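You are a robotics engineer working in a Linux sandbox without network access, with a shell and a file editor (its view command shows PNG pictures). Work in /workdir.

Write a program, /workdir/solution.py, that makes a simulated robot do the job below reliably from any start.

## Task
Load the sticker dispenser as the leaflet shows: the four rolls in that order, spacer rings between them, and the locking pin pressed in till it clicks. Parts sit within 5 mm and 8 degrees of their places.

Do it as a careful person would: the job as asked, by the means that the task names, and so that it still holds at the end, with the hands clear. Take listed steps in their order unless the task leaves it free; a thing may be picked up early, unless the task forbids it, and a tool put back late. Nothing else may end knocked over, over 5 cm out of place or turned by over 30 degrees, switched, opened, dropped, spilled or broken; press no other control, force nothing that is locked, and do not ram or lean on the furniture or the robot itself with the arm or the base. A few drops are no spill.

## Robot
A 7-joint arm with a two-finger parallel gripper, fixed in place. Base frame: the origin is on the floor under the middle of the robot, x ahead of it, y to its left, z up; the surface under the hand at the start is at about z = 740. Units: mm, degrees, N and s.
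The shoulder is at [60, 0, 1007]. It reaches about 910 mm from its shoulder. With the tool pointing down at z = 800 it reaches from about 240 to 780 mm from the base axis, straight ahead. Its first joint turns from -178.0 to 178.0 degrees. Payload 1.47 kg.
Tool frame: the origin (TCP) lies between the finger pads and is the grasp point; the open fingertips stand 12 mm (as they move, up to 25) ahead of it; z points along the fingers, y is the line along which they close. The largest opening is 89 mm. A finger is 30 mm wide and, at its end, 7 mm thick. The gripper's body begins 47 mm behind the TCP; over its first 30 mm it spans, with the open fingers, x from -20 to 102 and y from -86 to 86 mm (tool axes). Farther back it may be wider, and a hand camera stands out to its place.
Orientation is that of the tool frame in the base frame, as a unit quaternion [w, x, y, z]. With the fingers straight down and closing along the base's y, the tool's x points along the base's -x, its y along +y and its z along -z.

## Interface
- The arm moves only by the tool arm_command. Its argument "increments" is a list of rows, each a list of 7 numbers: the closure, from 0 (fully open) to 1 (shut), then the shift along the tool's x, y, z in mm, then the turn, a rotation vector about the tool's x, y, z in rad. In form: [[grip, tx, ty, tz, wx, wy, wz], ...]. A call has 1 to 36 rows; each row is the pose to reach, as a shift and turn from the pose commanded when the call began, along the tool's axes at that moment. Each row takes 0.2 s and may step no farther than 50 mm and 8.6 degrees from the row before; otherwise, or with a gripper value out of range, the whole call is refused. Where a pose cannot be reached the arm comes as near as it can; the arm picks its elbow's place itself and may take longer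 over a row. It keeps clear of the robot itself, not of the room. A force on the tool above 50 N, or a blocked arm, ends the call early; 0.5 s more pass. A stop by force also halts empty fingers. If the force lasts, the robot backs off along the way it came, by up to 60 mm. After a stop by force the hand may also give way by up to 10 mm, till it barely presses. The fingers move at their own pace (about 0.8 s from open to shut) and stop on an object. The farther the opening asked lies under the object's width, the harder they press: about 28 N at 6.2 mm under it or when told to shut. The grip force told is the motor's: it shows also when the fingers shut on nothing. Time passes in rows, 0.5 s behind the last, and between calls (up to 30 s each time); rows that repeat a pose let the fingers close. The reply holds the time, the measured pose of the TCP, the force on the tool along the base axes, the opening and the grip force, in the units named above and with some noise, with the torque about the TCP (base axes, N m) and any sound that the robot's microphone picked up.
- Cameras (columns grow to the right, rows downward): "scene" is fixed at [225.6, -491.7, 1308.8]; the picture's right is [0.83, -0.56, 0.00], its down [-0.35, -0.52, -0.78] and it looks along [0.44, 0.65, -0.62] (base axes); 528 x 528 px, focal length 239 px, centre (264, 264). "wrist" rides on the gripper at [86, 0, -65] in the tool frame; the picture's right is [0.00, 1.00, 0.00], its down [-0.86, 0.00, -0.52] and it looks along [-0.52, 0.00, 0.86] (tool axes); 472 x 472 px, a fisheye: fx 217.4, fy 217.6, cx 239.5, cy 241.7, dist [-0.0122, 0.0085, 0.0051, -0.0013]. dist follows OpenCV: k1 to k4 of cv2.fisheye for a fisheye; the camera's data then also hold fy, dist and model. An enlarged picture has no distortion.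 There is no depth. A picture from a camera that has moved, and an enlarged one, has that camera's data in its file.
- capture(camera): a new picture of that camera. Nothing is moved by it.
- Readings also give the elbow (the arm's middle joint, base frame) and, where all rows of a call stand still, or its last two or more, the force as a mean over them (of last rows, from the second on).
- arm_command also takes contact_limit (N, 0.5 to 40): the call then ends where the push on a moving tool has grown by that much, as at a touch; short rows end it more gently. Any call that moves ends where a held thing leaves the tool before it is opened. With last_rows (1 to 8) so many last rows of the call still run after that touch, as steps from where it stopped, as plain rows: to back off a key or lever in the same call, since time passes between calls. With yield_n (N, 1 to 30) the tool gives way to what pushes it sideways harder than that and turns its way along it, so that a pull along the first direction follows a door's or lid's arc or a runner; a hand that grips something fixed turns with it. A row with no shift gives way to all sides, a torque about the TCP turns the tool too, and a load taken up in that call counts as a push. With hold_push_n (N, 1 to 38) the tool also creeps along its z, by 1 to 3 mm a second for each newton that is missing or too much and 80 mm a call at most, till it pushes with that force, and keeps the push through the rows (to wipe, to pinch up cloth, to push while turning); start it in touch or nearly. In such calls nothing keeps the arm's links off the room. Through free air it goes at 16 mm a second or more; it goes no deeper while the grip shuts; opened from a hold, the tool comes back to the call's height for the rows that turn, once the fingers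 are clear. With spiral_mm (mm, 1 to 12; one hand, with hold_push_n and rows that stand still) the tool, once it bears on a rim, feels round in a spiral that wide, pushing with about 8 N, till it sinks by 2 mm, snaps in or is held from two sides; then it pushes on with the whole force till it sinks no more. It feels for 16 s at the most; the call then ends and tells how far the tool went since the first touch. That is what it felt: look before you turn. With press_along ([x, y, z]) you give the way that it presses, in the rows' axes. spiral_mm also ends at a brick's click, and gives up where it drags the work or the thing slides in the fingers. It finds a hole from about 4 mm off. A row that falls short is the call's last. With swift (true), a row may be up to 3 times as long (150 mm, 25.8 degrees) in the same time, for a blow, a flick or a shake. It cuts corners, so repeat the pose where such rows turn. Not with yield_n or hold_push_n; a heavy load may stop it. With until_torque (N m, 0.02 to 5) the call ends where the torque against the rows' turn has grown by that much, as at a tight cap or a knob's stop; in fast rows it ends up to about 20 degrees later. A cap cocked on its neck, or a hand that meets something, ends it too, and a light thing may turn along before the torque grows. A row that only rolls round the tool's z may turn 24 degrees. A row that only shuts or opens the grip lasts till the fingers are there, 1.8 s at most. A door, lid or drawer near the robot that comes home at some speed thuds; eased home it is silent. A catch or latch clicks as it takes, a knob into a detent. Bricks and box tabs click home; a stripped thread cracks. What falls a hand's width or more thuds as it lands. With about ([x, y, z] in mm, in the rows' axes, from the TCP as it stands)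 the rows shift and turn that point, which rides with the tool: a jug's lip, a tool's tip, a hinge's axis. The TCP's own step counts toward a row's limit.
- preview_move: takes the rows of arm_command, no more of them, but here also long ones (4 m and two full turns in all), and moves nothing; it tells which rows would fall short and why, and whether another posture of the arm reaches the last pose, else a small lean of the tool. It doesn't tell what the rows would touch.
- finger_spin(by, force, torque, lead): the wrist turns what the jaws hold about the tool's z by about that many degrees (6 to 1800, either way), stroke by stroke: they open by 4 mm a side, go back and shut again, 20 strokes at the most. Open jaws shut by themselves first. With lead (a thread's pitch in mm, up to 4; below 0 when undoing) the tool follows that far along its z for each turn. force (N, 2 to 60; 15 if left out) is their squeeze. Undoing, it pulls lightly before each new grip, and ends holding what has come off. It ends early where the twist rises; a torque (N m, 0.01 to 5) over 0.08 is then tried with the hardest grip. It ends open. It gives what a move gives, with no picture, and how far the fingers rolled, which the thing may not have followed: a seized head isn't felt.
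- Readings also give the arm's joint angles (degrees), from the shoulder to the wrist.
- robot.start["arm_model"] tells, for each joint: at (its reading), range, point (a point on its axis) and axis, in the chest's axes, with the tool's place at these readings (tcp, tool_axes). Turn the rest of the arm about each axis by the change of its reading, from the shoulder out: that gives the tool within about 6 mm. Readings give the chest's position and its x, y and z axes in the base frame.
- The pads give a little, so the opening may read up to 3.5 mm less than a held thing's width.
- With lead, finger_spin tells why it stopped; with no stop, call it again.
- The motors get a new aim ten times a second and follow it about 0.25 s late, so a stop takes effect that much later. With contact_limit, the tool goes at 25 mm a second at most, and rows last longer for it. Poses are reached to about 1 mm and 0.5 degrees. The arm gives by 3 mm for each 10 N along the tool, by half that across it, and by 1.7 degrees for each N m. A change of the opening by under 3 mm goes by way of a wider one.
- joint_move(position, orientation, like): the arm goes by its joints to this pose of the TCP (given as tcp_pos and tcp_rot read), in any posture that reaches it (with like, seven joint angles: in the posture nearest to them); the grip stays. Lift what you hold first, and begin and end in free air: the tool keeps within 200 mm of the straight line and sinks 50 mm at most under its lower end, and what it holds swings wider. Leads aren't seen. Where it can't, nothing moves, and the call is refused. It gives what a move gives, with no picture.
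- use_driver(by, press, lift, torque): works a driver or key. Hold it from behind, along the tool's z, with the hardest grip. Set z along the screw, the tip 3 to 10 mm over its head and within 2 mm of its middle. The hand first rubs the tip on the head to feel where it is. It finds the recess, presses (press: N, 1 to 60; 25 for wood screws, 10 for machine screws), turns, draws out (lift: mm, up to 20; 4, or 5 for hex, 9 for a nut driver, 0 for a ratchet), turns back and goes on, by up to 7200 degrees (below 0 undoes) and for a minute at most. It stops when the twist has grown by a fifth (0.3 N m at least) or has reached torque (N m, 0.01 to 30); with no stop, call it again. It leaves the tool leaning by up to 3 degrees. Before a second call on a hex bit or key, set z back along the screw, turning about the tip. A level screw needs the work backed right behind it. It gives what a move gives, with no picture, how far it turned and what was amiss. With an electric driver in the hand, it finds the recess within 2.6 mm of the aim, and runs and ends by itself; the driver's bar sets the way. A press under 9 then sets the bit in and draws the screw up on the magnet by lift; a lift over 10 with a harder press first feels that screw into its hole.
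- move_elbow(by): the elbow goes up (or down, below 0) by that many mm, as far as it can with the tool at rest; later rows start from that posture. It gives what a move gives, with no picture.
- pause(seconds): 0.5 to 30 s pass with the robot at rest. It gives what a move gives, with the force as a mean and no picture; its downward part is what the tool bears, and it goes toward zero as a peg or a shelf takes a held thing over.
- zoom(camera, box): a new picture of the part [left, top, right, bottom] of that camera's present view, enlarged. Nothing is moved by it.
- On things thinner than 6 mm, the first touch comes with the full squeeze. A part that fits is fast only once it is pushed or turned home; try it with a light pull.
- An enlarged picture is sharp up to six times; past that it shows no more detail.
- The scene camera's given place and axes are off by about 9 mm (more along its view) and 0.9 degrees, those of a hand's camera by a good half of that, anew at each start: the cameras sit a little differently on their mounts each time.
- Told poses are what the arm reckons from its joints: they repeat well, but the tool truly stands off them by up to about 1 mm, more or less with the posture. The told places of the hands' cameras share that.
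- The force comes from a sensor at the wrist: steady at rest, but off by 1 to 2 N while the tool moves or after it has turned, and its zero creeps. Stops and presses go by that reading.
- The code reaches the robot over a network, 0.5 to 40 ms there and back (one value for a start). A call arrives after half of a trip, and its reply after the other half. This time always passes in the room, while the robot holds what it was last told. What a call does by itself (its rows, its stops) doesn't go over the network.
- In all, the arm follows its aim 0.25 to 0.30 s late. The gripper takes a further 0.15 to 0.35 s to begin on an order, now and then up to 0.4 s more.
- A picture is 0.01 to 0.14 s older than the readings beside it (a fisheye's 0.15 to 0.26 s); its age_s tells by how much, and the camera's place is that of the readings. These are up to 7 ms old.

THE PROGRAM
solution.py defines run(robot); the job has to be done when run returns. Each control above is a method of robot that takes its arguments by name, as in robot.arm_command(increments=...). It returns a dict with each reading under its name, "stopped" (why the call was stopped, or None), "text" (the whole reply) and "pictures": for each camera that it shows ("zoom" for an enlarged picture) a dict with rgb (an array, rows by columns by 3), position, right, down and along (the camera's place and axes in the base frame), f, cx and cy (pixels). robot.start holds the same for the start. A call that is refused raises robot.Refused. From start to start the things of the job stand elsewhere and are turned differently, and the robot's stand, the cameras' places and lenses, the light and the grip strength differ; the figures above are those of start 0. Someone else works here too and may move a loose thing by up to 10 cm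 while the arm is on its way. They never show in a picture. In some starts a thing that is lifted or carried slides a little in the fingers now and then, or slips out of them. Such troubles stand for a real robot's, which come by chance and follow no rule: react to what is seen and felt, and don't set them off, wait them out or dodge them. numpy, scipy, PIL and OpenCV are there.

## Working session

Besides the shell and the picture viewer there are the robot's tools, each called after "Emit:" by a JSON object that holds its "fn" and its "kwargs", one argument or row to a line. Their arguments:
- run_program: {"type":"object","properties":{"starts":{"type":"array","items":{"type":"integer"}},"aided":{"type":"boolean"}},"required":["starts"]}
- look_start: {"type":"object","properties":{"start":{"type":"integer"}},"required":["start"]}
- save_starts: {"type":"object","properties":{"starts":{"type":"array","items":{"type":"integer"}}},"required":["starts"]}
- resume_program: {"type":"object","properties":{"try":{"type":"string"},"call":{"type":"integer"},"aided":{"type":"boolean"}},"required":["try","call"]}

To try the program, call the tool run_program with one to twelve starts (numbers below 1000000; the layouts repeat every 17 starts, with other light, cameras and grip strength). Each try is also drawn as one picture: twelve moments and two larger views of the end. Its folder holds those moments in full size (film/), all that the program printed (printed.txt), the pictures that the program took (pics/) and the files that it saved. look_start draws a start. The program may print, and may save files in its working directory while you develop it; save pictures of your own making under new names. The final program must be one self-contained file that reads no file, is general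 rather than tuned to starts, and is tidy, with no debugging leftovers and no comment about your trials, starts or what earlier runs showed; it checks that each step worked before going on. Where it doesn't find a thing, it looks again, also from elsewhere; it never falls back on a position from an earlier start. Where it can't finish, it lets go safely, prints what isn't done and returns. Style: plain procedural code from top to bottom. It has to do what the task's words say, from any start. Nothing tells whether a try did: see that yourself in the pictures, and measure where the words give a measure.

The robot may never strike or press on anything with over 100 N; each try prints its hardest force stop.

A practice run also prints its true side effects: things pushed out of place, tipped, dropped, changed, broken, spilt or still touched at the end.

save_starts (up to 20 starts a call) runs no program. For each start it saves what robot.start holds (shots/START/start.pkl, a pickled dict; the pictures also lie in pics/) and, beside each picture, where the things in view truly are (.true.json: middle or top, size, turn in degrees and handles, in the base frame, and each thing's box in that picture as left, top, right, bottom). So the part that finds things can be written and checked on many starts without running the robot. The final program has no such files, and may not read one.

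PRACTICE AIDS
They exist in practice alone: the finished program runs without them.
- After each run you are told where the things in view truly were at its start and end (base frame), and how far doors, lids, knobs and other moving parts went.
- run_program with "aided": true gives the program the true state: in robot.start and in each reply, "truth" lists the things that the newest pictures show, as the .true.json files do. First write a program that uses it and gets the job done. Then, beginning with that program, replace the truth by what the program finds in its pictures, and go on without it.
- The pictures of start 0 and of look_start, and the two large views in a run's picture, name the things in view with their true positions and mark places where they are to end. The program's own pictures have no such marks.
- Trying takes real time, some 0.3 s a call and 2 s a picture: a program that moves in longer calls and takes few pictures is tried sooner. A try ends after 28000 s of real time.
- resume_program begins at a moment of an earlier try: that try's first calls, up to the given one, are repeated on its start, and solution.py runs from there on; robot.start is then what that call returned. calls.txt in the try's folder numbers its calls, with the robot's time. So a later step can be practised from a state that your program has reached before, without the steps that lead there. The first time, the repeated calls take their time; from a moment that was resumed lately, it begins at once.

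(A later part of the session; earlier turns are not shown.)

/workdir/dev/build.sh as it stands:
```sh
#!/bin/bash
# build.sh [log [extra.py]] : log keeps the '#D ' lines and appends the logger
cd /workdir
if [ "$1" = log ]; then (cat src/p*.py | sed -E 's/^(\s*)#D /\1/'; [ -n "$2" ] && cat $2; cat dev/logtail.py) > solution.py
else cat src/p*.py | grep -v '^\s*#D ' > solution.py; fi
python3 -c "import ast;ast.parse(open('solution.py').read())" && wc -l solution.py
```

Emit:
{"fn": "run_program", "kwargs": {
  "starts": [156,157,158,159,160,161,162,163,164,165,166,167]
}}

```text
start 156: the program ran to its end; ended at 570 s after 288 calls; force stops 0; side effects: none; picture: runs/033_start156/film.png
truly, at the start (base frame, mm): sticker dispenser middle [566.0, -8.0, 794.0], turned -23.0 degrees; blue sticker roll middle [574.0, -296.0, 775.0], turned 177.0 degrees; spacer ring middle [687.0, 343.0, 777.0], turned -40.0 degrees; red sticker roll middle [581.0, -177.0, 775.0], turned 177.0 degrees; spacer ring middle [652.0, 300.0, 777.0], turned -40.0 degrees; yellow sticker roll middle [571.0, -356.0, 775.0], turned 177.0 degrees; spacer ring middle [617.0, 258.0, 777.0], turned -40.0 degrees; green sticker roll middle [578.0, -237.0, 775.0], turned 177.0 degrees; locking pin middle [552.0, -437.0, 771.0], turned -35.0 degrees; roll cradle middle [574.0, -286.0, 759.0], turned -93.0 degrees
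truly, at the end (base frame, mm): sticker dispenser middle [566.0, -8.0, 794.0], turned -23.0 degrees; blue sticker roll middle [484.0, 26.0, 814.0], turned -112.0 degrees; spacer ring middle [569.0, -9.0, 814.0], turned -113.0 degrees; red sticker roll middle [518.0, 12.0, 814.0], turned -113.0 degrees; spacer ring middle [535.0, 5.0, 814.0], turned 67.0 degrees; yellow sticker roll middle [552.0, -2.0, 814.0], turned -112.0 degrees; spacer ring middle [501.0, 19.0, 814.0], turned -113.0 degrees; green sticker roll middle [586.0, -16.0, 814.0], turned -113.0 degrees; locking pin middle [605.0, -24.0, 831.0], turned 56.0 degrees; leaflet middle [852.0, 87.0, 873.0], turned -89.0 degrees; roll cradle middle [576.0, -286.0, 759.0], turned -94.0 degrees; spacer cradle middle [653.0, 300.0, 747.0], turned -130.0 degrees
Done: blue, ring 1, red, ring 2, yellow, ring 3, green and the pin are in place.

start 157: the program ran to its end; ended at 571 s after 279 calls; force stops 0; side effects: none; picture: runs/033_start157/film.png
truly, at the start (base frame, mm): sticker dispenser middle [563.0, 184.0, 794.0], turned 164.0 degrees; blue sticker roll middle [632.0, -198.0, 775.0], turned -173.0 degrees; spacer ring middle [571.0, 451.0, 777.0], turned -3.0 degrees; red sticker roll middle [617.0, -79.0, 775.0], turned -173.0 degrees; spacer ring middle [568.0, 396.0, 777.0], turned -3.0 degrees; yellow sticker roll middle [640.0, -258.0, 775.0], turned -173.0 degrees; spacer ring middle [565.0, 341.0, 777.0], turned -3.0 degrees; green sticker roll middle [625.0, -139.0, 775.0], turned -173.0 degrees; locking pin middle [646.0, -314.0, 782.0], turned -83.0 degrees; roll cradle middle [630.0, -188.0, 759.0], turned -83.0 degrees
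truly, at the end (base frame, mm): sticker dispenser middle [563.0, 184.0, 794.0], turned 164.0 degrees; blue sticker roll middle [649.0, 159.0, 814.0], turned -106.0 degrees; spacer ring middle [560.0, 185.0, 814.0], turned -106.0 degrees; red sticker roll middle [614.0, 169.0, 814.0], turned 74.0 degrees; spacer ring middle [596.0, 174.0, 814.0], turned -106.0 degrees; yellow sticker roll middle [578.0, 179.0, 814.0], turned 74.0 degrees; spacer ring middle [632.0, 164.0, 814.0], turned -106.0 degrees; green sticker roll middle [542.0, 190.0, 814.0], turned -106.0 degrees; locking pin middle [523.0, 195.0, 831.0], turned 111.0 degrees; spacer cradle middle [567.0, 396.0, 747.0], turned -93.0 degrees; leaflet middle [862.0, 118.0, 873.0], turned -79.0 degrees
Done: blue, ring 1, red, ring 2, yellow, ring 3, green and the pin are in place.

start 158: the program ran to its end; ended at 762 s after 371 calls; force stops 0; side effects: none; picture: runs/033_start158/film.png
truly, at the start (base frame, mm): sticker dispenser middle [632.0, -341.0, 794.0], turned -140.0 degrees; blue sticker roll middle [337.0, -567.0, 775.0], turned 154.0 degrees; spacer ring middle [693.0, -102.0, 777.0], turned -46.0 degrees; red sticker roll middle [389.0, -459.0, 775.0], turned 154.0 degrees; spacer ring middle [654.0, -140.0, 777.0], turned -46.0 degrees; yellow sticker roll middle [311.0, -621.0, 775.0], turned 154.0 degrees; spacer ring middle [615.0, -179.0, 777.0], turned -46.0 degrees; green sticker roll middle [363.0, -513.0, 775.0], turned 154.0 degrees; locking pin middle [286.0, -673.0, 782.0], turned -116.0 degrees
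truly, at the end (base frame, mm): sticker dispenser middle [632.0, -341.0, 794.0], turned -140.0 degrees; blue sticker roll middle [700.0, -283.0, 814.0], turned -50.0 degrees; spacer ring middle [630.0, -343.0, 814.0], turned 130.0 degrees; red sticker roll middle [672.0, -307.0, 814.0], turned 130.0 degrees; spacer ring middle [658.0, -319.0, 814.0], turned -50.0 degrees; yellow sticker roll middle [644.0, -331.0, 814.0], turned 130.0 degrees; spacer ring middle [686.0, -295.0, 814.0], turned 130.0 degrees; green sticker roll middle [615.0, -355.0, 814.0], turned -50.0 degrees; locking pin middle [600.0, -368.0, 831.0], turned 179.0 degrees; leaflet middle [749.0, -587.0, 873.0], turned -133.0 degrees; spacer cradle middle [654.0, -140.0, 747.0], turned -136.0 degrees; roll cradle middle [342.0, -559.0, 759.0], turned -116.0 degrees
Trying again: the part 'blue' has slipped out of the fingers
Trying again: the part 'red' has slipped out of the fingers
Done: blue, ring 1, red, ring 2, yellow, ring 3, green and the pin are in place.

start 159: the program ran to its end; ended at 540 s after 226 calls; force stops 0; side effects: sd red on the floor; picture: runs/033_start159/film.png
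truly, at the start (base frame, mm): sticker dispenser middle [629.0, -216.0, 794.0], turned -151.0 degrees; blue sticker roll middle [391.0, -490.0, 775.0], turned 156.0 degrees; spacer ring middle [784.0, 68.0, 777.0], turned -40.0 degrees; red sticker roll middle [440.0, -380.0, 775.0], turned 156.0 degrees; spacer ring middle [748.0, 25.0, 777.0], turned -40.0 degrees; yellow sticker roll middle [367.0, -545.0, 775.0], turned 156.0 degrees; spacer ring middle [713.0, -17.0, 777.0], turned -40.0 degrees; green sticker roll middle [416.0, -435.0, 775.0], turned 156.0 degrees; locking pin middle [344.0, -597.0, 782.0], turned -114.0 degrees
truly, at the end (base frame, mm): sticker dispenser middle [629.0, -216.0, 794.0], turned -151.0 degrees; blue sticker roll middle [708.0, -173.0, 814.0], turned -61.0 degrees; spacer ring middle [784.0, 68.0, 777.0], turned -41.0 degrees; spacer ring middle [748.0, 26.0, 777.0], turned 140.0 degrees; yellow sticker roll middle [367.0, -545.0, 775.0], turned 156.0 degrees; spacer ring middle [692.0, -182.0, 814.0], turned 119.0 degrees; green sticker roll middle [416.0, -435.0, 775.0], turned 156.0 degrees; locking pin middle [344.0, -597.0, 782.0], turned -114.0 degrees
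Trying again: the part 'red' has slipped out of the fingers
Trying again: the part 'red' has slipped out of the fingers
Not done: the part 'red' is not to be found. Still to be put on: red, ring 2, yellow, ring 3, green, pin.

start 160: the program ran to its end; ended at 652 s after 323 calls; force stops 0; side effects: none; picture: runs/033_start160/film.png
truly, at the start (base frame, mm): sticker dispenser middle [647.0, 130.0, 794.0], turned -111.0 degrees; blue sticker roll middle [538.0, -185.0, 775.0], turned -162.0 degrees; spacer ring middle [630.0, 456.0, 777.0], turned -28.0 degrees; red sticker roll middle [500.0, -71.0, 775.0], turned -162.0 degrees; spacer ring middle [605.0, 407.0, 777.0], turned -28.0 degrees; yellow sticker roll middle [557.0, -242.0, 775.0], turned -162.0 degrees; spacer ring middle [579.0, 358.0, 777.0], turned -28.0 degrees; green sticker roll middle [519.0, -128.0, 775.0], turned -162.0 degrees; locking pin middle [599.0, -282.0, 760.0], turned -133.0 degrees; spacer cradle middle [605.0, 407.0, 747.0], turned -118.0 degrees
truly, at the end (base frame, mm): sticker dispenser middle [647.0, 130.0, 794.0], turned -111.0 degrees; blue sticker roll middle [679.0, 213.0, 814.0], turned -21.0 degrees; spacer ring middle [646.0, 127.0, 814.0], turned 159.0 degrees; red sticker roll middle [666.0, 179.0, 814.0], turned -21.0 degrees; spacer ring middle [659.0, 161.0, 814.0], turned 159.0 degrees; yellow sticker roll middle [653.0, 144.0, 814.0], turned 159.0 degrees; spacer ring middle [672.0, 196.0, 814.0], turned -21.0 degrees; green sticker roll middle [639.0, 109.0, 814.0], turned 159.0 degrees; locking pin middle [632.0, 91.0, 831.0], turned 168.0 degrees; leaflet middle [920.0, 208.0, 873.0], turned -97.0 degrees; roll cradle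 middle [506.0, -178.0, 759.0], turned -85.0 degrees; spacer cradle middle [604.0, 407.0, 747.0], turned -118.0 degrees
Done: blue, ring 1, red, ring 2, yellow, ring 3, green and the pin are in place.

start 161: the program ran to its end; ended at 608 s after 315 calls; force stops 0; side effects: none; picture: runs/033_start161/film.png
truly, at the start (base frame, mm): sticker dispenser middle [678.0, 203.0, 794.0], turned 27.0 degrees; blue sticker roll middle [747.0, -103.0, 775.0], turned 169.0 degrees; spacer ring middle [624.0, 480.0, 777.0], turned -26.0 degrees; red sticker roll middle [770.0, 14.0, 775.0], turned 169.0 degrees; spacer ring middle [600.0, 430.0, 777.0], turned -26.0 degrees; yellow sticker roll middle [736.0, -162.0, 775.0], turned 169.0 degrees; spacer ring middle [576.0, 381.0, 777.0], turned -26.0 degrees; green sticker roll middle [759.0, -44.0, 775.0], turned 169.0 degrees; locking pin middle [724.0, -218.0, 782.0], turned -101.0 degrees
truly, at the end (base frame, mm): sticker dispenser middle [678.0, 203.0, 794.0], turned 27.0 degrees; blue sticker roll middle [598.0, 163.0, 814.0], turned 117.0 degrees; spacer ring middle [681.0, 205.0, 814.0], turned -63.0 degrees; red sticker roll middle [631.0, 180.0, 814.0], turned 117.0 degrees; spacer ring middle [648.0, 188.0, 814.0], turned -63.0 degrees; yellow sticker roll middle [664.0, 196.0, 814.0], turned 117.0 degrees; spacer ring middle [615.0, 171.0, 814.0], turned 117.0 degrees; green sticker roll middle [698.0, 213.0, 814.0], turned -59.0 degrees; locking pin middle [715.0, 222.0, 831.0], turned -62.0 degrees; leaflet middle [970.0, 125.0, 873.0], turned -101.0 degrees; spacer cradle middle [601.0, 430.0, 747.0], turned -116.0 degrees; roll cradle middle [749.0, -94.0, 759.0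], turned -101.0 degrees
Done: blue, ring 1, red, ring 2, yellow, ring 3, green and the pin are in place.

start 162: the program ran to its end; ended at 718 s after 345 calls; force stops 0; side effects: none; picture: runs/033_start162/film.png
truly, at the start (base frame, mm): sticker dispenser middle [464.0, -415.0, 794.0], turned -20.0 degrees; blue sticker roll middle [174.0, -681.0, 775.0], turned 128.0 degrees; spacer ring middle [680.0, -266.0, 777.0], turned -46.0 degrees; red sticker roll middle [268.0, -607.0, 775.0], turned 128.0 degrees; spacer ring middle [640.0, -304.0, 777.0], turned -46.0 degrees; yellow sticker roll middle [127.0, -719.0, 775.0], turned 128.0 degrees; spacer ring middle [600.0, -342.0, 777.0], turned -46.0 degrees; green sticker roll middle [221.0, -644.0, 775.0], turned 128.0 degrees; locking pin middle [71.0, -778.0, 771.0], turned -109.0 degrees; spacer cradle middle [640.0, -304.0, 747.0], turned -136.0 degrees; leaflet middle [650.0, -654.0, 873.0], turned -122.0 degrees
truly, at the end (base frame, mm): sticker dispenser middle [464.0, -415.0, 794.0], turned -20.0 degrees; blue sticker roll middle [380.0, -383.0, 814.0], turned 70.0 degrees; spacer ring middle [432.0, -403.0, 814.0], turned 70.0 degrees; red sticker roll middle [414.0, -396.0, 814.0], turned -110.0 degrees; spacer ring middle [397.0, -390.0, 814.0], turned -110.0 degrees; yellow sticker roll middle [449.0, -409.0, 814.0], turned 70.0 degrees; spacer ring middle [466.0, -416.0, 814.0], turned 70.0 degrees; green sticker roll middle [484.0, -422.0, 814.0], turned -110.0 degrees; locking pin middle [503.0, -429.0, 831.0], turned -3.0 degrees; spacer cradle middle [641.0, -305.0, 747.0], turned -136.0 degrees; leaflet middle [650.0, -654.0, 873.0], turned -122.0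 degrees
Trying again: the part 'ring 1' has slipped out of the fingers
Done: blue, ring 1, red, ring 2, yellow, ring 3, green and the pin are in place.

start 163: the program ran to its end; ended at 1003 s after 456 calls; force stops 0; side effects: none; picture: runs/033_start163/film.png
truly, at the start (base frame, mm): sticker dispenser middle [407.0, -355.0, 794.0], turned -108.0 degrees; blue sticker roll middle [219.0, -606.0, 775.0], turned 123.0 degrees; spacer ring middle [682.0, -218.0, 777.0], turned -13.0 degrees; red sticker roll middle [319.0, -541.0, 775.0], turned 123.0 degrees; spacer ring middle [670.0, -271.0, 777.0], turned -13.0 degrees; yellow sticker roll middle [168.0, -639.0, 775.0], turned 123.0 degrees; spacer ring middle [657.0, -325.0, 777.0], turned -13.0 degrees; green sticker roll middle [269.0, -573.0, 775.0], turned 123.0 degrees; locking pin middle [149.0, -672.0, 758.0], turned -167.0 degrees
truly, at the end (base frame, mm): sticker dispenser middle [407.0, -355.0, 794.0], turned -108.0 degrees; blue sticker roll middle [434.0, -270.0, 814.0], turned -18.0 degrees; spacer ring middle [406.0, -358.0, 814.0], turned -18.0 degrees; red sticker roll middle [423.0, -305.0, 814.0], turned 162.0 degrees; spacer ring middle [417.0, -323.0, 814.0], turned -18.0 degrees; yellow sticker roll middle [411.0, -340.0, 814.0], turned 162.0 degrees; spacer ring middle [429.0, -287.0, 814.0], turned 162.0 degrees; green sticker roll middle [400.0, -376.0, 814.0], turned -18.0 degrees; locking pin middle [394.0, -395.0, 831.0], turned 173.0 degrees; leaflet middle [529.0, -666.0, 873.0], turned -142.0 degrees; roll cradle middle [195.0, -602.0, 759.0], turned -146.0 degrees; spacer cradle middle [669.0, -271.0, 747.0], turned -103.0 degrees
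Trying again: the part 'yellow' has slipped out of the fingers
Trying again: the part 'yellow' has slipped out of the fingers
Trying again: the part 'green' has slipped out of the fingers
Done: blue, ring 1, red, ring 2, yellow, ring 3, green and the pin are in place.

start 164: the program ran to its end; ended at 602 s after 301 calls; force stops 0; side effects: none; picture: runs/033_start164/film.png
truly, at the start (base frame, mm): sticker dispenser middle [532.0, 9.0, 794.0], turned 34.0 degrees; blue sticker roll middle [510.0, -318.0, 775.0], turned -159.0 degrees; spacer ring middle [409.0, 283.0, 777.0], turned 36.0 degrees; red sticker roll middle [466.0, -207.0, 775.0], turned -159.0 degrees; spacer ring middle [442.0, 239.0, 777.0], turned 36.0 degrees; yellow sticker roll middle [532.0, -374.0, 775.0], turned -159.0 degrees; spacer ring middle [474.0, 195.0, 777.0], turned 36.0 degrees; green sticker roll middle [488.0, -263.0, 775.0], turned -159.0 degrees; locking pin middle [579.0, -428.0, 754.0], turned 35.0 degrees; spacer cradle middle [442.0, 239.0, 747.0], turned -54.0 degrees
truly, at the end (base frame, mm): sticker dispenser middle [532.0, 9.0, 794.0], turned 34.0 degrees; blue sticker roll middle [458.0, -41.0, 814.0], turned -56.0 degrees; spacer ring middle [535.0, 11.0, 814.0], turned 124.0 degrees; red sticker roll middle [489.0, -20.0, 814.0], turned 124.0 degrees; spacer ring middle [504.0, -10.0, 814.0], turned -56.0 degrees; yellow sticker roll middle [520.0, 1.0, 814.0], turned -56.0 degrees; spacer ring middle [474.0, -30.0, 814.0], turned -56.0 degrees; green sticker roll middle [550.0, 22.0, 814.0], turned 124.0 degrees; locking pin middle [567.0, 33.0, 831.0], turned -4.0 degrees; leaflet middle [829.0, -73.0, 873.0], turned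 -83.0 degrees; spacer cradle middle [443.0, 240.0, 747.0], turned -54.0 degrees; roll cradle middle [507.0, -309.0, 759.0], turned -69.0 degrees
Done: blue, ring 1, red, ring 2, yellow, ring 3, green and the pin are in place.

start 165: the program ran to its end; ended at 539 s after 270 calls; force stops 0; side effects: none; picture: runs/033_start165/film.png
truly, at the start (base frame, mm): sticker dispenser middle [580.0, -381.0, 794.0], turned -8.0 degrees; blue sticker roll middle [340.0, -625.0, 775.0], turned 116.0 degrees; spacer ring middle [705.0, -71.0, 777.0], turned -9.0 degrees; red sticker roll middle [448.0, -573.0, 775.0], turned 116.0 degrees; spacer ring middle [697.0, -126.0, 777.0], turned -9.0 degrees; yellow sticker roll middle [286.0, -651.0, 775.0], turned 116.0 degrees; spacer ring middle [688.0, -180.0, 777.0], turned -9.0 degrees; green sticker roll middle [394.0, -599.0, 775.0], turned 116.0 degrees; locking pin middle [224.0, -705.0, 771.0], turned 14.0 degrees; roll cradle middle [349.0, -620.0, 759.0], turned -154.0 degrees
truly, at the end (base frame, mm): sticker dispenser middle [580.0, -381.0, 794.0], turned -8.0 degrees; blue sticker roll middle [491.0, -369.0, 814.0], turned -98.0 degrees; spacer ring middle [583.0, -382.0, 814.0], turned -98.0 degrees; red sticker roll middle [528.0, -374.0, 814.0], turned -98.0 degrees; spacer ring middle [546.0, -376.0, 814.0], turned -98.0 degrees; yellow sticker roll middle [565.0, -379.0, 814.0], turned -98.0 degrees; spacer ring middle [510.0, -371.0, 814.0], turned -98.0 degrees; green sticker roll middle [602.0, -384.0, 814.0], turned -98.0 degrees; locking pin middle [621.0, -387.0, 831.0], turned 108.0 degrees; leaflet middle [727.0, -623.0, 873.0], turned -127.0 degrees; spacer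 cradle middle [697.0, -126.0, 747.0], turned -98.0 degrees; roll cradle middle [349.0, -621.0, 759.0], turned -154.0 degrees
Done: blue, ring 1, red, ring 2, yellow, ring 3, green and the pin are in place.

start 166: the program ran to its end; ended at 583 s after 307 calls; force stops 0; side effects: none; picture: runs/033_start166/film.png
truly, at the start (base frame, mm): sticker dispenser middle [623.0, 78.0, 794.0], turned -146.0 degrees; blue sticker roll middle [641.0, -231.0, 775.0], turned -164.0 degrees; spacer ring middle [512.0, 409.0, 777.0], turned -15.0 degrees; red sticker roll middle [607.0, -116.0, 775.0], turned -164.0 degrees; spacer ring middle [498.0, 356.0, 777.0], turned -15.0 degrees; yellow sticker roll middle [658.0, -289.0, 775.0], turned -164.0 degrees; spacer ring middle [484.0, 303.0, 777.0], turned -15.0 degrees; green sticker roll middle [624.0, -173.0, 775.0], turned -164.0 degrees; locking pin middle [674.0, -343.0, 782.0], turned -74.0 degrees
truly, at the end (base frame, mm): sticker dispenser middle [623.0, 78.0, 794.0], turned -146.0 degrees; blue sticker roll middle [697.0, 129.0, 814.0], turned -56.0 degrees; spacer ring middle [621.0, 77.0, 814.0], turned -56.0 degrees; red sticker roll middle [666.0, 108.0, 814.0], turned -56.0 degrees; spacer ring middle [651.0, 97.0, 814.0], turned -56.0 degrees; yellow sticker roll middle [636.0, 87.0, 814.0], turned -56.0 degrees; spacer ring middle [682.0, 118.0, 814.0], turned -56.0 degrees; green sticker roll middle [605.0, 66.0, 814.0], turned -56.0 degrees; locking pin middle [588.0, 55.0, 831.0], turned 105.0 degrees; leaflet middle [901.0, 127.0, 873.0], turned -89.0 degrees; roll cradle middle [639.0, -222.0, 759.0], turned -74.0 degrees; spacer cradle middle [497.0, 356.0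, 747.0], turned -105.0 degrees
Done: blue, ring 1, red, ring 2, yellow, ring 3, green and the pin are in place.

start 167: the program ran to its end; ended at 563 s after 290 calls; force stops 0; side effects: none; picture: runs/033_start167/film.png
truly, at the start (base frame, mm): sticker dispenser middle [441.0, -497.0, 794.0], turned -79.0 degrees; blue sticker roll middle [152.0, -672.0, 775.0], turned 144.0 degrees; spacer ring middle [688.0, -321.0, 777.0], turned -62.0 degrees; red sticker roll middle [223.0, -576.0, 775.0], turned 144.0 degrees; spacer ring middle [640.0, -347.0, 777.0], turned -62.0 degrees; yellow sticker roll middle [117.0, -721.0, 775.0], turned 144.0 degrees; spacer ring middle [591.0, -373.0, 777.0], turned -62.0 degrees; green sticker roll middle [188.0, -624.0, 775.0], turned 144.0 degrees; locking pin middle [105.0, -768.0, 782.0], turned -108.0 degrees; spacer cradle middle [640.0, -347.0, 747.0], turned -152.0 degrees
truly, at the end (base frame, mm): sticker dispenser middle [441.0, -497.0, 794.0], turned -79.0 degrees; blue sticker roll middle [424.0, -409.0, 814.0], turned 11.0 degrees; spacer ring middle [441.0, -500.0, 814.0], turned 11.0 degrees; red sticker roll middle [431.0, -446.0, 814.0], turned 11.0 degrees; spacer ring middle [434.0, -464.0, 814.0], turned -171.0 degrees; yellow sticker roll middle [438.0, -482.0, 814.0], turned 11.0 degrees; spacer ring middle [427.0, -427.0, 814.0], turned 11.0 degrees; green sticker roll middle [445.0, -519.0, 814.0], turned 6.0 degrees; locking pin middle [448.0, -538.0, 831.0], turned -122.0 degrees; leaflet middle [600.0, -725.0, 873.0], turned -126.0 degrees; spacer cradle middle [640.0, -346.0, 747.0], turned -152.0 degrees; roll cradle middle [157.0, -664.0, 759.0], turned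 -126.0 degrees
Done: blue, ring 1, red, ring 2, yellow, ring 3, green and the pin are in place.
```

View /workdir/runs/033_start159/film.png

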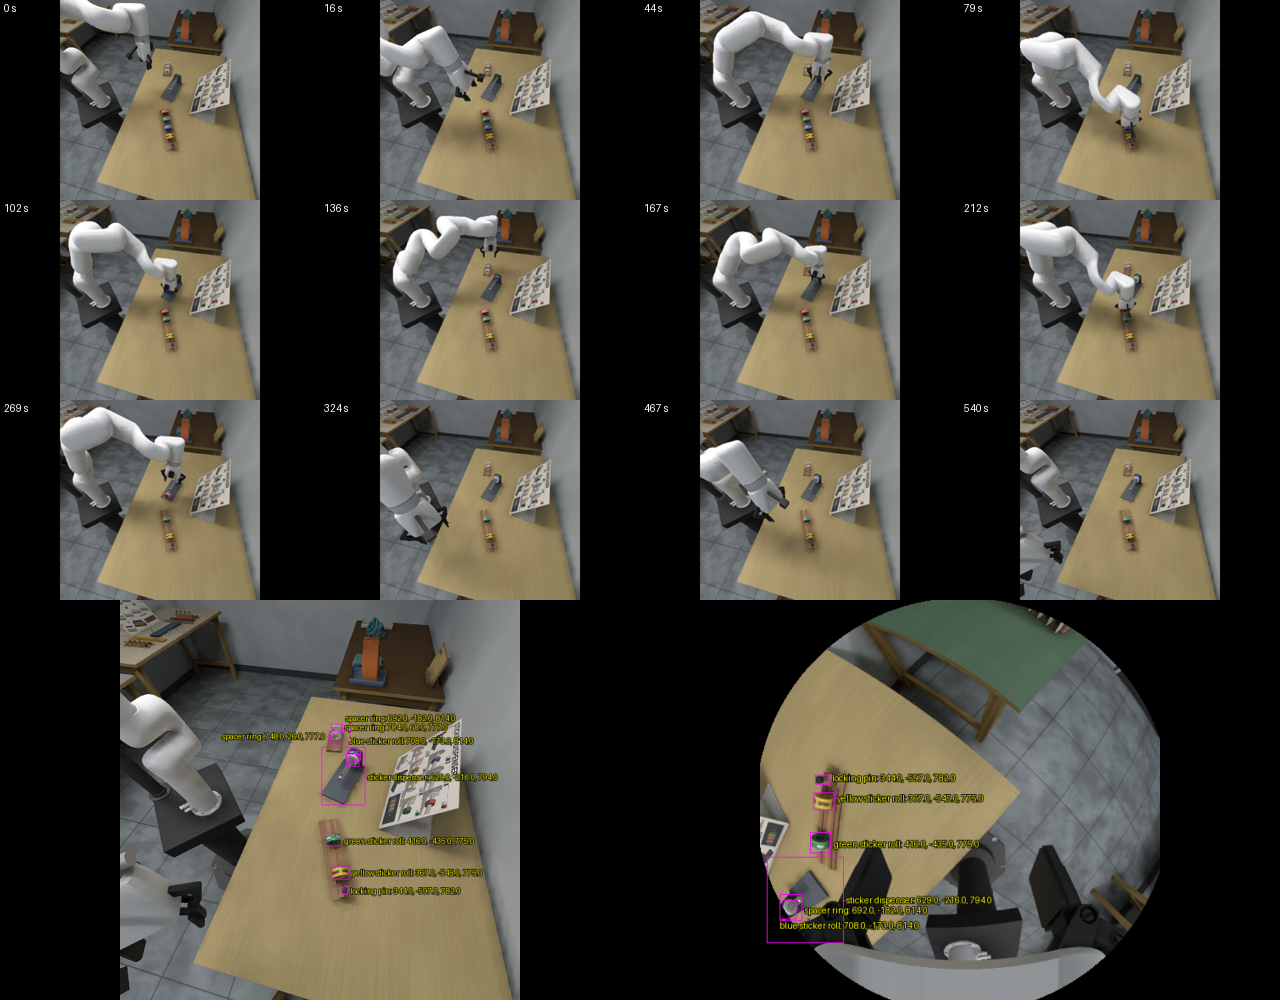

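View /workdir/runs/033_start160/film.png

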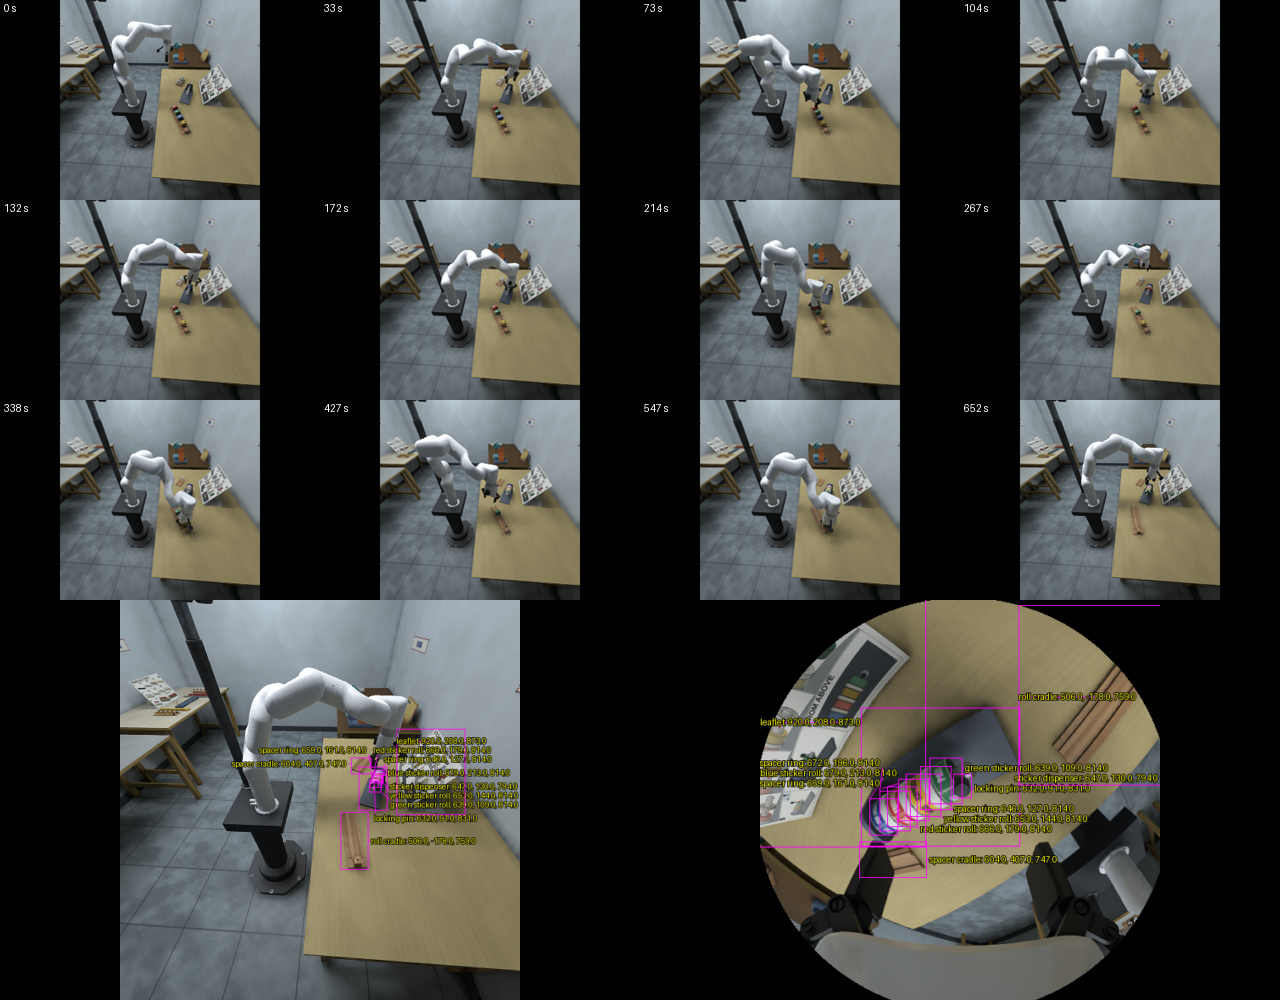

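```bash
cd /workdir; ls runs/033_start159 runs/033_start159/film; ls runs/033_start159/pics | tr '\n' ' ' | cut -c1-3000; echo; cat runs/033_start159/calls.txt | sed -n 60,150p | tr '\n' ';'
```

```text
runs/033_start159:
calls.txt
film
film.png
pics
printed.txt
solution.py

runs/033_start159/film:
00_0s.png
01_16s.png
02_44s.png
03_79s.png
04_102s.png
05_136s.png
06_167s.png
07_212s.png
08_269s.png
09_324s.png
10_467s.png
11_540s.png
000_scene.json 000_scene.png 000_wrist.json 000_wrist.png 004_wrist.json 004_wrist.png 006_wrist.json 006_wrist.png 009_wrist.json 009_wrist.png 014_wrist.json 014_wrist.png 019_wrist.json 019_wrist.png 022_zoom.json 022_zoom.png 024_zoom.json 024_zoom.png 027_zoom.json 027_zoom.png 029_zoom.json 029_zoom.png 032_zoom.json 032_zoom.png 034_wrist.json 034_wrist.png 035_zoom.json 035_zoom.png 038_zoom.json 038_zoom.png 043_zoom.json 043_zoom.png 048_zoom.json 048_zoom.png 056_zoom.json 056_zoom.png 057_zoom.json 057_zoom.png 060_zoom.json 060_zoom.png 061_zoom.json 061_zoom.png 078_zoom.json 078_zoom.png 080_zoom.json 080_zoom.png 083_zoom.json 083_zoom.png 087_zoom.json 087_zoom.png 095_zoom.json 095_zoom.png 096_zoom.json 096_zoom.png 099_zoom.json 099_zoom.png 100_zoom.json 100_zoom.png 114_zoom.json 114_zoom.png 117_zoom.json 117_zoom.png 121_zoom.json 121_zoom.png 128_zoom.json 128_zoom.png 142_wrist.json 142_wrist.png 144_wrist.json 144_wrist.png 147_wrist.json 147_wrist.png 149_wrist.json 149_wrist.png 151_wrist.json 151_wrist.png 154_zoom.json 154_zoom.png 156_zoom.json 156_zoom.png 160_zoom.json 160_zoom.png 167_zoom.json 167_zoom.png 168_zoom.json 168_zoom.png 178_zoom.json 178_zoom.png 180_zoom.json 180_zoom.png 182_zoom.json 182_zoom.png 184_zoom.json 184_zoom.png 187_wrist.json 187_wrist.png 189_wrist.json 189_wrist.png 191_wrist.json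 191_wrist.png 193_wrist.json 193_wrist.png 197_wrist.json 197_wrist.png 202_wrist.json 202_wrist.png 204_wrist.json 204_wrist.png 206_wrist.json 206_wrist.png 208_wrist.json 208_wrist.png 210_wrist.json 210_wrist.png 213_wrist.json 213_wrist.png 215_wrist.json 215_wrist.png 217_wrist.json 217_wrist.png 219_wrist.json 219_wrist.png 221_wrist.json 221_wrist.png 226_wrist.json 226_wrist.png 228_wrist.json 228_wrist.png 230_wrist.json 230_wrist.png 232_wrist.json 232_wrist.png 234_wrist.json 234_wrist.png 237_wrist.json 237_wrist.png 239_wrist.json 239_wrist.png 241_wrist.json 241_wrist.png 243_wrist.json 243_wrist.png 247_wrist.json 247_wrist.png 250_wrist.json 250_wrist.png 252_wrist.json 252_wrist.png 254_wrist.json 254_wrist.png 256_wrist.json 256_wrist.png 260_wrist.json 260_wrist.png 

60 126.6 s move_elbow;61 127.7 s arm_command;62 127.8 s zoom;63 131.0 s arm_command;64 131.0 s zoom;65 135.6 s arm_command;66 135.6 s zoom;67 137.6 s arm_command;68 138.7 s arm_command;69 140.3 s arm_command;70 140.3 s zoom;71 141.5 s arm_command;72 144.2 s arm_command;73 146.3 s arm_command;74 149.0 s arm_command;75 154.6 s arm_command;76 154.6 s zoom;77 154.7 s zoom;78 156.0 s arm_command;79 158.3 s arm_command;80 158.3 s zoom;81 158.5 s zoom;82 159.7 s arm_command;83 167.5 s arm_command;84 169.1 s arm_command;85 170.2 s arm_command;86 171.5 s arm_command;87 172.6 s arm_command;88 173.6 s arm_command;89 175.1 s arm_command;90 176.9 s arm_command;91 178.0 s arm_command;92 184.0 s arm_command;93 184.0 s zoom;94 190.1 s arm_command;95 190.1 s zoom;96 195.3 s arm_command;97 196.1 s move_elbow;98 197.3 s arm_command;99 197.3 s zoom;100 199.2 s arm_command;101 200.1 s move_elbow;102 201.2 s arm_command;103 202.3 s arm_command;104 203.9 s arm_command;105 203.9 s zoom;106 205.1 s arm_command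;107 207.8 s arm_command;108 209.7 s arm_command;109 212.4 s arm_command;110 220.8 s arm_command;111 222.0 s arm_command;112 223.2 s arm_command;113 224.7 s arm_command;114 229.5 s arm_command;115 230.4 s move_elbow;116 231.6 s arm_command;117 231.6 s capture;118 234.6 s arm_command;119 234.6 s capture;120 237.5 s arm_command;121 237.6 s capture;122 240.5 s arm_command;123 240.5 s capture;124 243.5 s arm_command;125 243.5 s capture;126 269.4 s arm_command;127 269.4 s zoom;128 273.9 s arm_command;129 274.0 s zoom;130 278.9 s arm_command;131 280.1 s arm_command;132 281.4 s arm_command;133 281.4 s zoom;134 282.6 s arm_command;135 285.4 s arm_command;136 287.1 s arm_command;137 289.8 s arm_command;138 291.6 s arm_command;139 291.6 s zoom;140 291.7 s zoom;141 293.1 s arm_command;142 294.4 s arm_command;143 295.7 s arm_command;144 297.1 s arm_command;145 299.0 s arm_command;146 305.0 s arm_command;147 306.0 s move_elbow;148 307.1 s arm_command;149 307.1 s zoom;150 308.6 s arm_command;
```

```bash
cd /workdir; dev/build.sh log; cat dev/logtail.py | head -60; cat dev/tr.py
```

```text
1821 solution.py


# ---- dev logging
import pickle as _pk, sys as _sys, time as _time, traceback as _tb
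_LOG=[]; _TXT=[]; _N=[0]; _TAG=['']; _TRUTH=[None]
def dbg(*a):
    _TXT.append('[%d] '%_N[0]+' '.join(np.array2string(x,precision=2,suppress_small=True) if isinstance(x,np.ndarray) else ('%.2f'%x if isinstance(x,float) else str(x)) for x in a))
_print=print
def print(*a):
    dbg('PRINT',*a)
    if '_inject' not in globals(): _print(*a)
class _Proxy:
    def __init__(s,r): s.r=r; s.start=r.start; s.Refused=r.Refused; _TRUTH[0]=r.start.get('truth')
    def __getattr__(s,n):
        def f(**kw):
            fr=_sys._getframe(1); names=[]
            while fr and len(names)<7 and fr.f_code.co_name!='run': names.append(fr.f_code.co_name); fr=fr.f_back
            if n=='arm_command' and '_inject' in globals(): kw=_inject(kw)
            rep=getattr(s.r,n)(**kw); _N[0]+=1
            if rep.get('truth'): _TRUTH[0]=rep['truth']
            e={k:v for k,v in rep.items() if k not in('pictures','text')}
            e.update(n=_N[0],call=n,stack=names,tag=_TAG[0],pics={k:{a:b for a,b in p.items() if a!='rgb'} for k,p in rep.get('pictures',{}).items()},opening=arm.get('opening'),mount=world.get('mount'),places=dict(world.get('places',{})),table=world.get('table'),held=arm.get('held'),kw=kw)
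            _LOG.append(e)
            if 'tcp_pos' in rep: dbg(n,'<'.join(names[1:5]),len(kw.get('increments',[])),rep['tcp_pos'],'F',rep['wrist_force'],'w',rep['grip_width'],'J',[round(j) for j in rep['joint angles']],rep.get('heard') or '',(rep['stopped'] or '')[:90])
            else: dbg(n,'<'.join(names[1:5]))
            return rep
        return f
_run=run
def run(robot):
    t0=_time.process_time()
    try: _run(_Proxy(robot))
    except Exception: _TXT.append(_tb.format_exc()); _print(_tb.format_exc()[-600:])
    finally:
        _TXT.append('cpu %.1f'%(_time.process_time()-t0))
        _pk.dump({'log':_LOG,'told':world.get('told mount'),'table colour':world.get('table colour'),'start':{k:v for k,v in robot.start.items() if k!='pictures'}},open('log2.pkl','wb')); open('mylog.txt','w').write('\n'.join(_TXT)+'\n')
import pickle,sys,numpy as np
D=pickle.load(open(f'/workdir/runs/{sys.argv[1]}/log2.pkl','rb')); a,b=int(sys.argv[2]),int(sys.argv[3]); names=sys.argv[4:]
for e in D['log']:
    if a<=e['n']<=b and 'tcp_pos' in e:
        y=[(t['name'][:6],*[int(c) for c in t['centre']],int(t['yaw']),t.get('tilt')) for t in e.get('truth') or [] if any(n in t['name'] for n in names)]
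        print(e['n'],'<'.join(e['stack'][1:3]),len(e['kw'].get('increments',[])),e['time'],e['tcp_pos'],e['wrist_force'],e['grip_width'],e['grip_force'],e.get('heard') or '',(e['stopped'] or '')[:40],*y)
```

Emit:
{"fn": "run_program", "kwargs": {
  "starts": [160,163],
  "aided": true
}}

```text
start 160: the program ran to its end; ended at 627 s after 302 calls; force stops 0; side effects: none; picture: runs/034_start160/film.png
truly, at the start (base frame, mm): sticker dispenser middle [647.0, 130.0, 794.0], turned -111.0 degrees; blue sticker roll middle [538.0, -185.0, 775.0], turned -162.0 degrees; spacer ring middle [630.0, 456.0, 777.0], turned -28.0 degrees; red sticker roll middle [500.0, -71.0, 775.0], turned -162.0 degrees; spacer ring middle [605.0, 407.0, 777.0], turned -28.0 degrees; yellow sticker roll middle [557.0, -242.0, 775.0], turned -162.0 degrees; spacer ring middle [579.0, 358.0, 777.0], turned -28.0 degrees; green sticker roll middle [519.0, -128.0, 775.0], turned -162.0 degrees; locking pin middle [599.0, -282.0, 760.0], turned -133.0 degrees; spacer cradle middle [605.0, 407.0, 747.0], turned -118.0 degrees
truly, at the end (base frame, mm): sticker dispenser middle [647.0, 130.0, 794.0], turned -111.0 degrees; blue sticker roll middle [679.0, 213.0, 814.0], turned 159.0 degrees; spacer ring middle [646.0, 127.0, 814.0], turned -21.0 degrees; red sticker roll middle [666.0, 179.0, 814.0], turned 159.0 degrees; spacer ring middle [659.0, 161.0, 814.0], turned 159.0 degrees; yellow sticker roll middle [652.0, 144.0, 814.0], turned 159.0 degrees; spacer ring middle [672.0, 196.0, 814.0], turned -21.0 degrees; green sticker roll middle [639.0, 109.0, 814.0], turned 159.0 degrees; locking pin middle [632.0, 91.0, 831.0], turned 167.0 degrees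; leaflet middle [920.0, 208.0, 873.0], turned -97.0 degrees; roll cradle middle [535.0, -175.0, 759.0], turned -72.0 degrees; spacer cradle middle [605.0, 407.0, 747.0], turned -118.0 degrees
Done: blue, ring 1, red, ring 2, yellow, ring 3, green and the pin are in place.

start 163: the program ran to its end; ended at 843 s after 397 calls; force stops 0; side effects: none; picture: runs/034_start163/film.png
truly, at the start (base frame, mm): sticker dispenser middle [407.0, -355.0, 794.0], turned -108.0 degrees; blue sticker roll middle [219.0, -606.0, 775.0], turned 123.0 degrees; spacer ring middle [682.0, -218.0, 777.0], turned -13.0 degrees; red sticker roll middle [319.0, -541.0, 775.0], turned 123.0 degrees; spacer ring middle [670.0, -271.0, 777.0], turned -13.0 degrees; yellow sticker roll middle [168.0, -639.0, 775.0], turned 123.0 degrees; spacer ring middle [657.0, -325.0, 777.0], turned -13.0 degrees; green sticker roll middle [269.0, -573.0, 775.0], turned 123.0 degrees; locking pin middle [149.0, -672.0, 758.0], turned -167.0 degrees
truly, at the end (base frame, mm): sticker dispenser middle [407.0, -355.0, 794.0], turned -108.0 degrees; blue sticker roll middle [434.0, -270.0, 814.0], turned -18.0 degrees; spacer ring middle [406.0, -358.0, 814.0], turned -18.0 degrees; red sticker roll middle [423.0, -305.0, 814.0], turned 162.0 degrees; spacer ring middle [417.0, -323.0, 814.0], turned 162.0 degrees; yellow sticker roll middle [411.0, -340.0, 814.0], turned -18.0 degrees; spacer ring middle [429.0, -287.0, 814.0], turned 162.0 degrees; green sticker roll middle [400.0, -376.0, 814.0], turned 162.0 degrees; locking pin middle [394.0, -395.0, 831.0], turned -152.0 degrees; leaflet middle [529.0, -666.0, 873.0], turned -142.0 degrees; roll cradle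 middle [224.0, -609.0, 759.0], turned -144.0 degrees; spacer cradle middle [670.0, -272.0, 747.0], turned -102.0 degrees
Trying again: the part 'yellow' has slipped out of the fingers
Trying again: the part 'yellow' has slipped out of the fingers
Trying again: the part 'green' has slipped out of the fingers
Done: blue, ring 1, red, ring 2, yellow, ring 3, green and the pin are in place.
```

```bash
cd /workdir; for s in 160 163; do f=runs/034_start$s/mylog.txt; n=$(grep -n "look pin" $f | head -1 | cut -d: -f1); sed -n "$((n-2)),$((n+26))p" $f | cut -c1-230; echo; done
```

```text
[249] zoom look_at_pin<find_pin<load_pin
[249] cradle 0.42 [ 1.02 -0.87 -3.05]
[249] look pin 0.8303644 [ 584.49 -264.19  763.84] [ 0.67 -0.72 -0.19]
[249] grip pin 71 [-0.94  0.    0.34] [-14.46   0.    23.08] 17.40 {'opening': np.float64(24.39999999999999), 'backward': True} 0 9.28 [array([ 0.,  0., 55.])]
[249] grip pin 71 [-0.94  0.    0.34] [-14.46   0.    23.08] 17.40 {'opening': np.float64(34.39999999999999), 'backward': True} 0 10.86 [array([ 0.,  0., 55.])]
[249] grip pin 63 [-1.  0.  0.] [-15.   0.  20.] 17.40 {'opening': np.float64(24.4), 'backward': False} 2 12.34 [array([ 0.,  0., 55.])]
[249] grip pin 366 [ 0.66 -0.71  0.24] [ 0.  0. 21.] 45.38 {'opening': np.float64(62.384933660639525), 'backward': True} 2 4.14 [array([ 0.,  0., 55.])]
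[250] arm_command rest<travel<close_on<pick_up 27 [583.7, -258.5, 900.3] F [-0.3, -0.5, 0.1] w 88.70 J [-17, 24, -9, 98, 0, 57, 67]  
[251] arm_command set_opening<close_on<pick_up<load_pin 1 [583.7, -258.5, 900.3] F [0.3, -0.5, 0.1] w 62.90 J [-17, 24, -9, 98, 0, 57, 67]  
[252] arm_command rest<move<close_on<pick_up 4 [583.7, -258.0, 844.5] F [0.4, -0.7, -0.2] w 62.90 J [-17, 28, -9, 101, 1, 49, 67]  
[253] zoom glance_at<close_on<pick_up<load_pin
[253] refit pin 0.78904927 [-0.06 -0.33  0.3 ] 0.38
[254] arm_command rest<move<close_on<pick_up 3 [583.8, -259.1, 838.5] F [0.1, -0.6, -0.4] w 62.90 J [-18, 29, -9, 101, 1, 48, 67]  
[255] arm_command <genexpr><feel<close_on<pick_up 11 [583.5, -262.8, 784.1] F [0.0, -0.2, 0.2] w 62.90 J [-18, 34, -9, 102, 2, 42, 67]  
[256] arm_command set_opening<close_on<pick_up<load_pin 1 [584.0, -262.6, 784.5] F [0.2, -0.1, 0.4] w 22.00 J [-18, 34, -9, 102, 2, 42, 67]  
[257] arm_command <genexpr><feel<<genexpr><pick_up 11 [584.2, -262.7, 839.5] F [-0.4, 0.2, -0.3] w 22.00 J [-17, 29, -10, 100, 1, 49, 67]  
[257] carry 1 29 160 7.76
[258] arm_command rest<travel<lay_down<load_pin 31 [478.0, 222.9, 860.0] F [-0.4, -0.2, 0.5] w 22.00 J [-2, 4, 27, 136, 27, 30, -72]  
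[259] arm_command rest<move<lay_down<load_pin 5 [477.9, 223.2, 813.5] F [0.0, 0.0, 0.4] w 22.00 J [-6, 11, 31, 138, 26, 21, -73]  
[260] arm_command <genexpr><feel<lay_down<load_pin 20 [477.8, 223.1, 768.8] F [0.1, 0.2, 0.2] w 22.00 J [-4, 19, 30, 138, 25, 13, -75]  stopped in row 20: the force on the tool changed by as much as was asked; the commanded po
[261] arm_command <genexpr><feel<lay_down<load_pin 2 [477.7, 223.0, 768.7] F [-0.1, -0.5, 1.0] w 22.00 J [-4, 19, 30, 138, 25, 13, -74]  stopped in row 2: the force on the tool changed by as much as was asked; the commanded pos
[262] arm_command set_opening<let_go<lay_down<load_pin 1 [477.7, 223.0, 768.7] F [0.1, -0.3, 0.0] w 38.80 J [-4, 19, 30, 138, 25, 13, -74]  
[263] arm_command rest<follow<let_go<lay_down 10 [471.8, 203.8, 900.6] F [0.0, -0.1, 0.1] w 38.80 J [-10, -4, 31, 137, 30, 38, -74]  
[264] arm_command set_opening<let_go<lay_down<load_pin 1 [471.8, 203.8, 900.6] F [0.1, -0.2, -0.1] w 88.70 J [-10, -4, 31, 137, 30, 38, -74]  
[265] arm_command rest<travel<look_from<look_at 14 [457.5, 277.2, 900.4] F [0.5, -0.7, -0.3] w 88.70 J [-2, 9, 38, 120, -6, 53, -115]  
[266] move_elbow look_from<look_at<look_at_pin<find_pin 0 [457.6, 277.1, 900.4] F [0.1, -1.1, 0.0] w 88.70 J [-2, 9, 38, 120, -6, 53, -115]  
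[267] arm_command rest<travel<look_from<look_at 3 [457.6, 277.1, 900.4] F [0.6, -0.9, -0.1] w 88.70 J [-2, 9, 38, 120, -6, 53, -115]  
[268] zoom look_at_pin<find_pin<load_pin
[269] arm_command rest<travel<look_from<look_at 20 [518.6, 252.8, 900.6] F [0.2, 1.4, -0.8] w 88.70 J [9, 15, 21, 110, -6, 56, 4]  

[345] zoom look_at_pin<find_pin<load_pin
[345] cradle 0.52 [ 1.98 -0.58 -2.07]
[345] look pin 0.8179051 [ 143.54 -650.94  756.96] [ 0.23 -0.97  0.05]
[345] grip pin 363 [ 0.71 -0.71  0.  ] [-6.  0. 20.] 51.49 {'opening': np.float64(68.48569257368874), 'backward': True} 0 3.75 [array([ 0.,  0., 55.])]
[345] grip pin 363 [ 0.71 -0.71  0.  ] [-6.  0. 20.] 51.49 {'opening': np.float64(68.48569257368874), 'backward': True} 2 3.75 [array([ 0.,  0., 55.])]
[346] arm_command rest<travel<close_on<pick_up 14 [136.8, -652.5, 900.0] F [-0.1, -0.1, 0.1] w 88.80 J [-78, 39, -9, 74, 9, 65, 33]  
[347] arm_command set_opening<close_on<pick_up<load_pin 1 [136.8, -652.6, 900.0] F [-0.3, -0.4, 0.2] w 68.60 J [-78, 39, -9, 74, 9, 65, 33]  
[348] arm_command rest<move<close_on<pick_up 5 [136.3, -652.4, 836.7] F [-0.1, -0.3, 0.3] w 68.60 J [-80, 42, -6, 79, 8, 56, 33]  
[349] zoom glance_at<close_on<pick_up<load_pin
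[349] refit pin 0.9348317 [ 0.    0.51 -0.03] 0.48
[350] arm_command rest<move<close_on<pick_up 3 [136.4, -652.4, 831.0] F [-0.2, -0.2, 0.2] w 68.60 J [-80, 43, -6, 79, 8, 56, 33]  
[351] arm_command <genexpr><feel<close_on<pick_up 11 [139.8, -655.3, 777.1] F [-0.3, -0.2, -0.2] w 68.60 J [-79, 48, -6, 79, 9, 51, 32]  
[352] arm_command set_opening<close_on<pick_up<load_pin 1 [139.5, -656.1, 780.7] F [-0.6, 2.5, 5.2] w 30.40 J [-79, 48, -6, 80, 9, 50, 32]  
[353] arm_command <genexpr><feel<<genexpr><pick_up 11 [139.5, -656.7, 786.6] F [0.3, -1.0, 4.1] w 22.40 J [-79, 47, -6, 79, 9, 51, 32]  stopped in row 3: the force on the tool changed by as much as was asked; the commanded pos
[354] arm_command <genexpr><feel<<genexpr><pick_up 10 [139.5, -654.8, 829.2] F [0.4, -0.2, -0.3] w 22.40 J [-79, 43, -7, 78, 9, 56, 32]  
[354] carry 1 15 160 5.26
[355] arm_command rest<travel<lay_down<load_pin 17 [48.7, -508.9, 857.9] F [0.6, 0.5, -0.3] w 22.40 J [-89, 15, -2, 117, 1, 48, -45]  
[356] arm_command rest<move<lay_down<load_pin 5 [49.2, -509.9, 812.0] F [0.2, 0.7, -0.5] w 22.40 J [-92, 20, 0, 119, 0, 41, -45]  
[357] arm_command <genexpr><feel<lay_down<load_pin 19 [49.0, -509.7, 779.7] F [0.3, -0.1, -0.2] w 22.40 J [-91, 24, 0, 119, 0, 37, -45]  stopped in row 15: the force on the tool changed by as much as was asked; the commanded po
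[358] arm_command <genexpr><feel<lay_down<load_pin 6 [48.8, -509.7, 779.1] F [-0.1, 0.3, 0.0] w 22.40 J [-91, 24, 0, 119, 0, 37, -45]  stopped in row 3: the force on the tool changed by as much as was asked; the commanded pos
[359] arm_command set_opening<let_go<lay_down<load_pin 1 [48.8, -509.7, 779.1] F [0.0, 0.1, -0.2] w 39.90 J [-91, 24, 0, 119, 0, 37, -45]  
[360] arm_command rest<follow<let_go<lay_down 9 [48.6, -509.2, 900.4] F [-0.4, 0.3, -0.2] w 39.90 J [-90, 12, -1, 114, 0, 54, -45]  
[361] arm_command set_opening<let_go<lay_down<load_pin 1 [48.6, -509.2, 900.4] F [-0.2, 0.1, 0.0] w 88.40 J [-90, 12, -1, 114, 0, 54, -45]  
[362] arm_command rest<travel<look_from<look_at 14 [89.1, -515.6, 903.1] F [-0.2, 0.6, 0.1] w 88.40 J [-92, 13, 6, 112, -2, 55, -119]  
[363] zoom look_at_pin<find_pin<load_pin
[364] arm_command rest<travel<look_from<look_at 20 [43.3, -541.3, 903.2] F [-0.2, 0.1, 0.1] w 88.40 J [-84, 17, -9, 106, 3, 57, -2]  
[365] zoom look_at_pin<find_pin<load_pin
[366] arm_command rest<travel<look_from<look_at 20 [-0.2, -512.6, 903.1] F [-1.4, -0.9, 1.1] w 88.40 J [-73, 14, -25, 112, 7, 55, 115]  
[367] zoom look_at_pin<find_pin<load_pin
```

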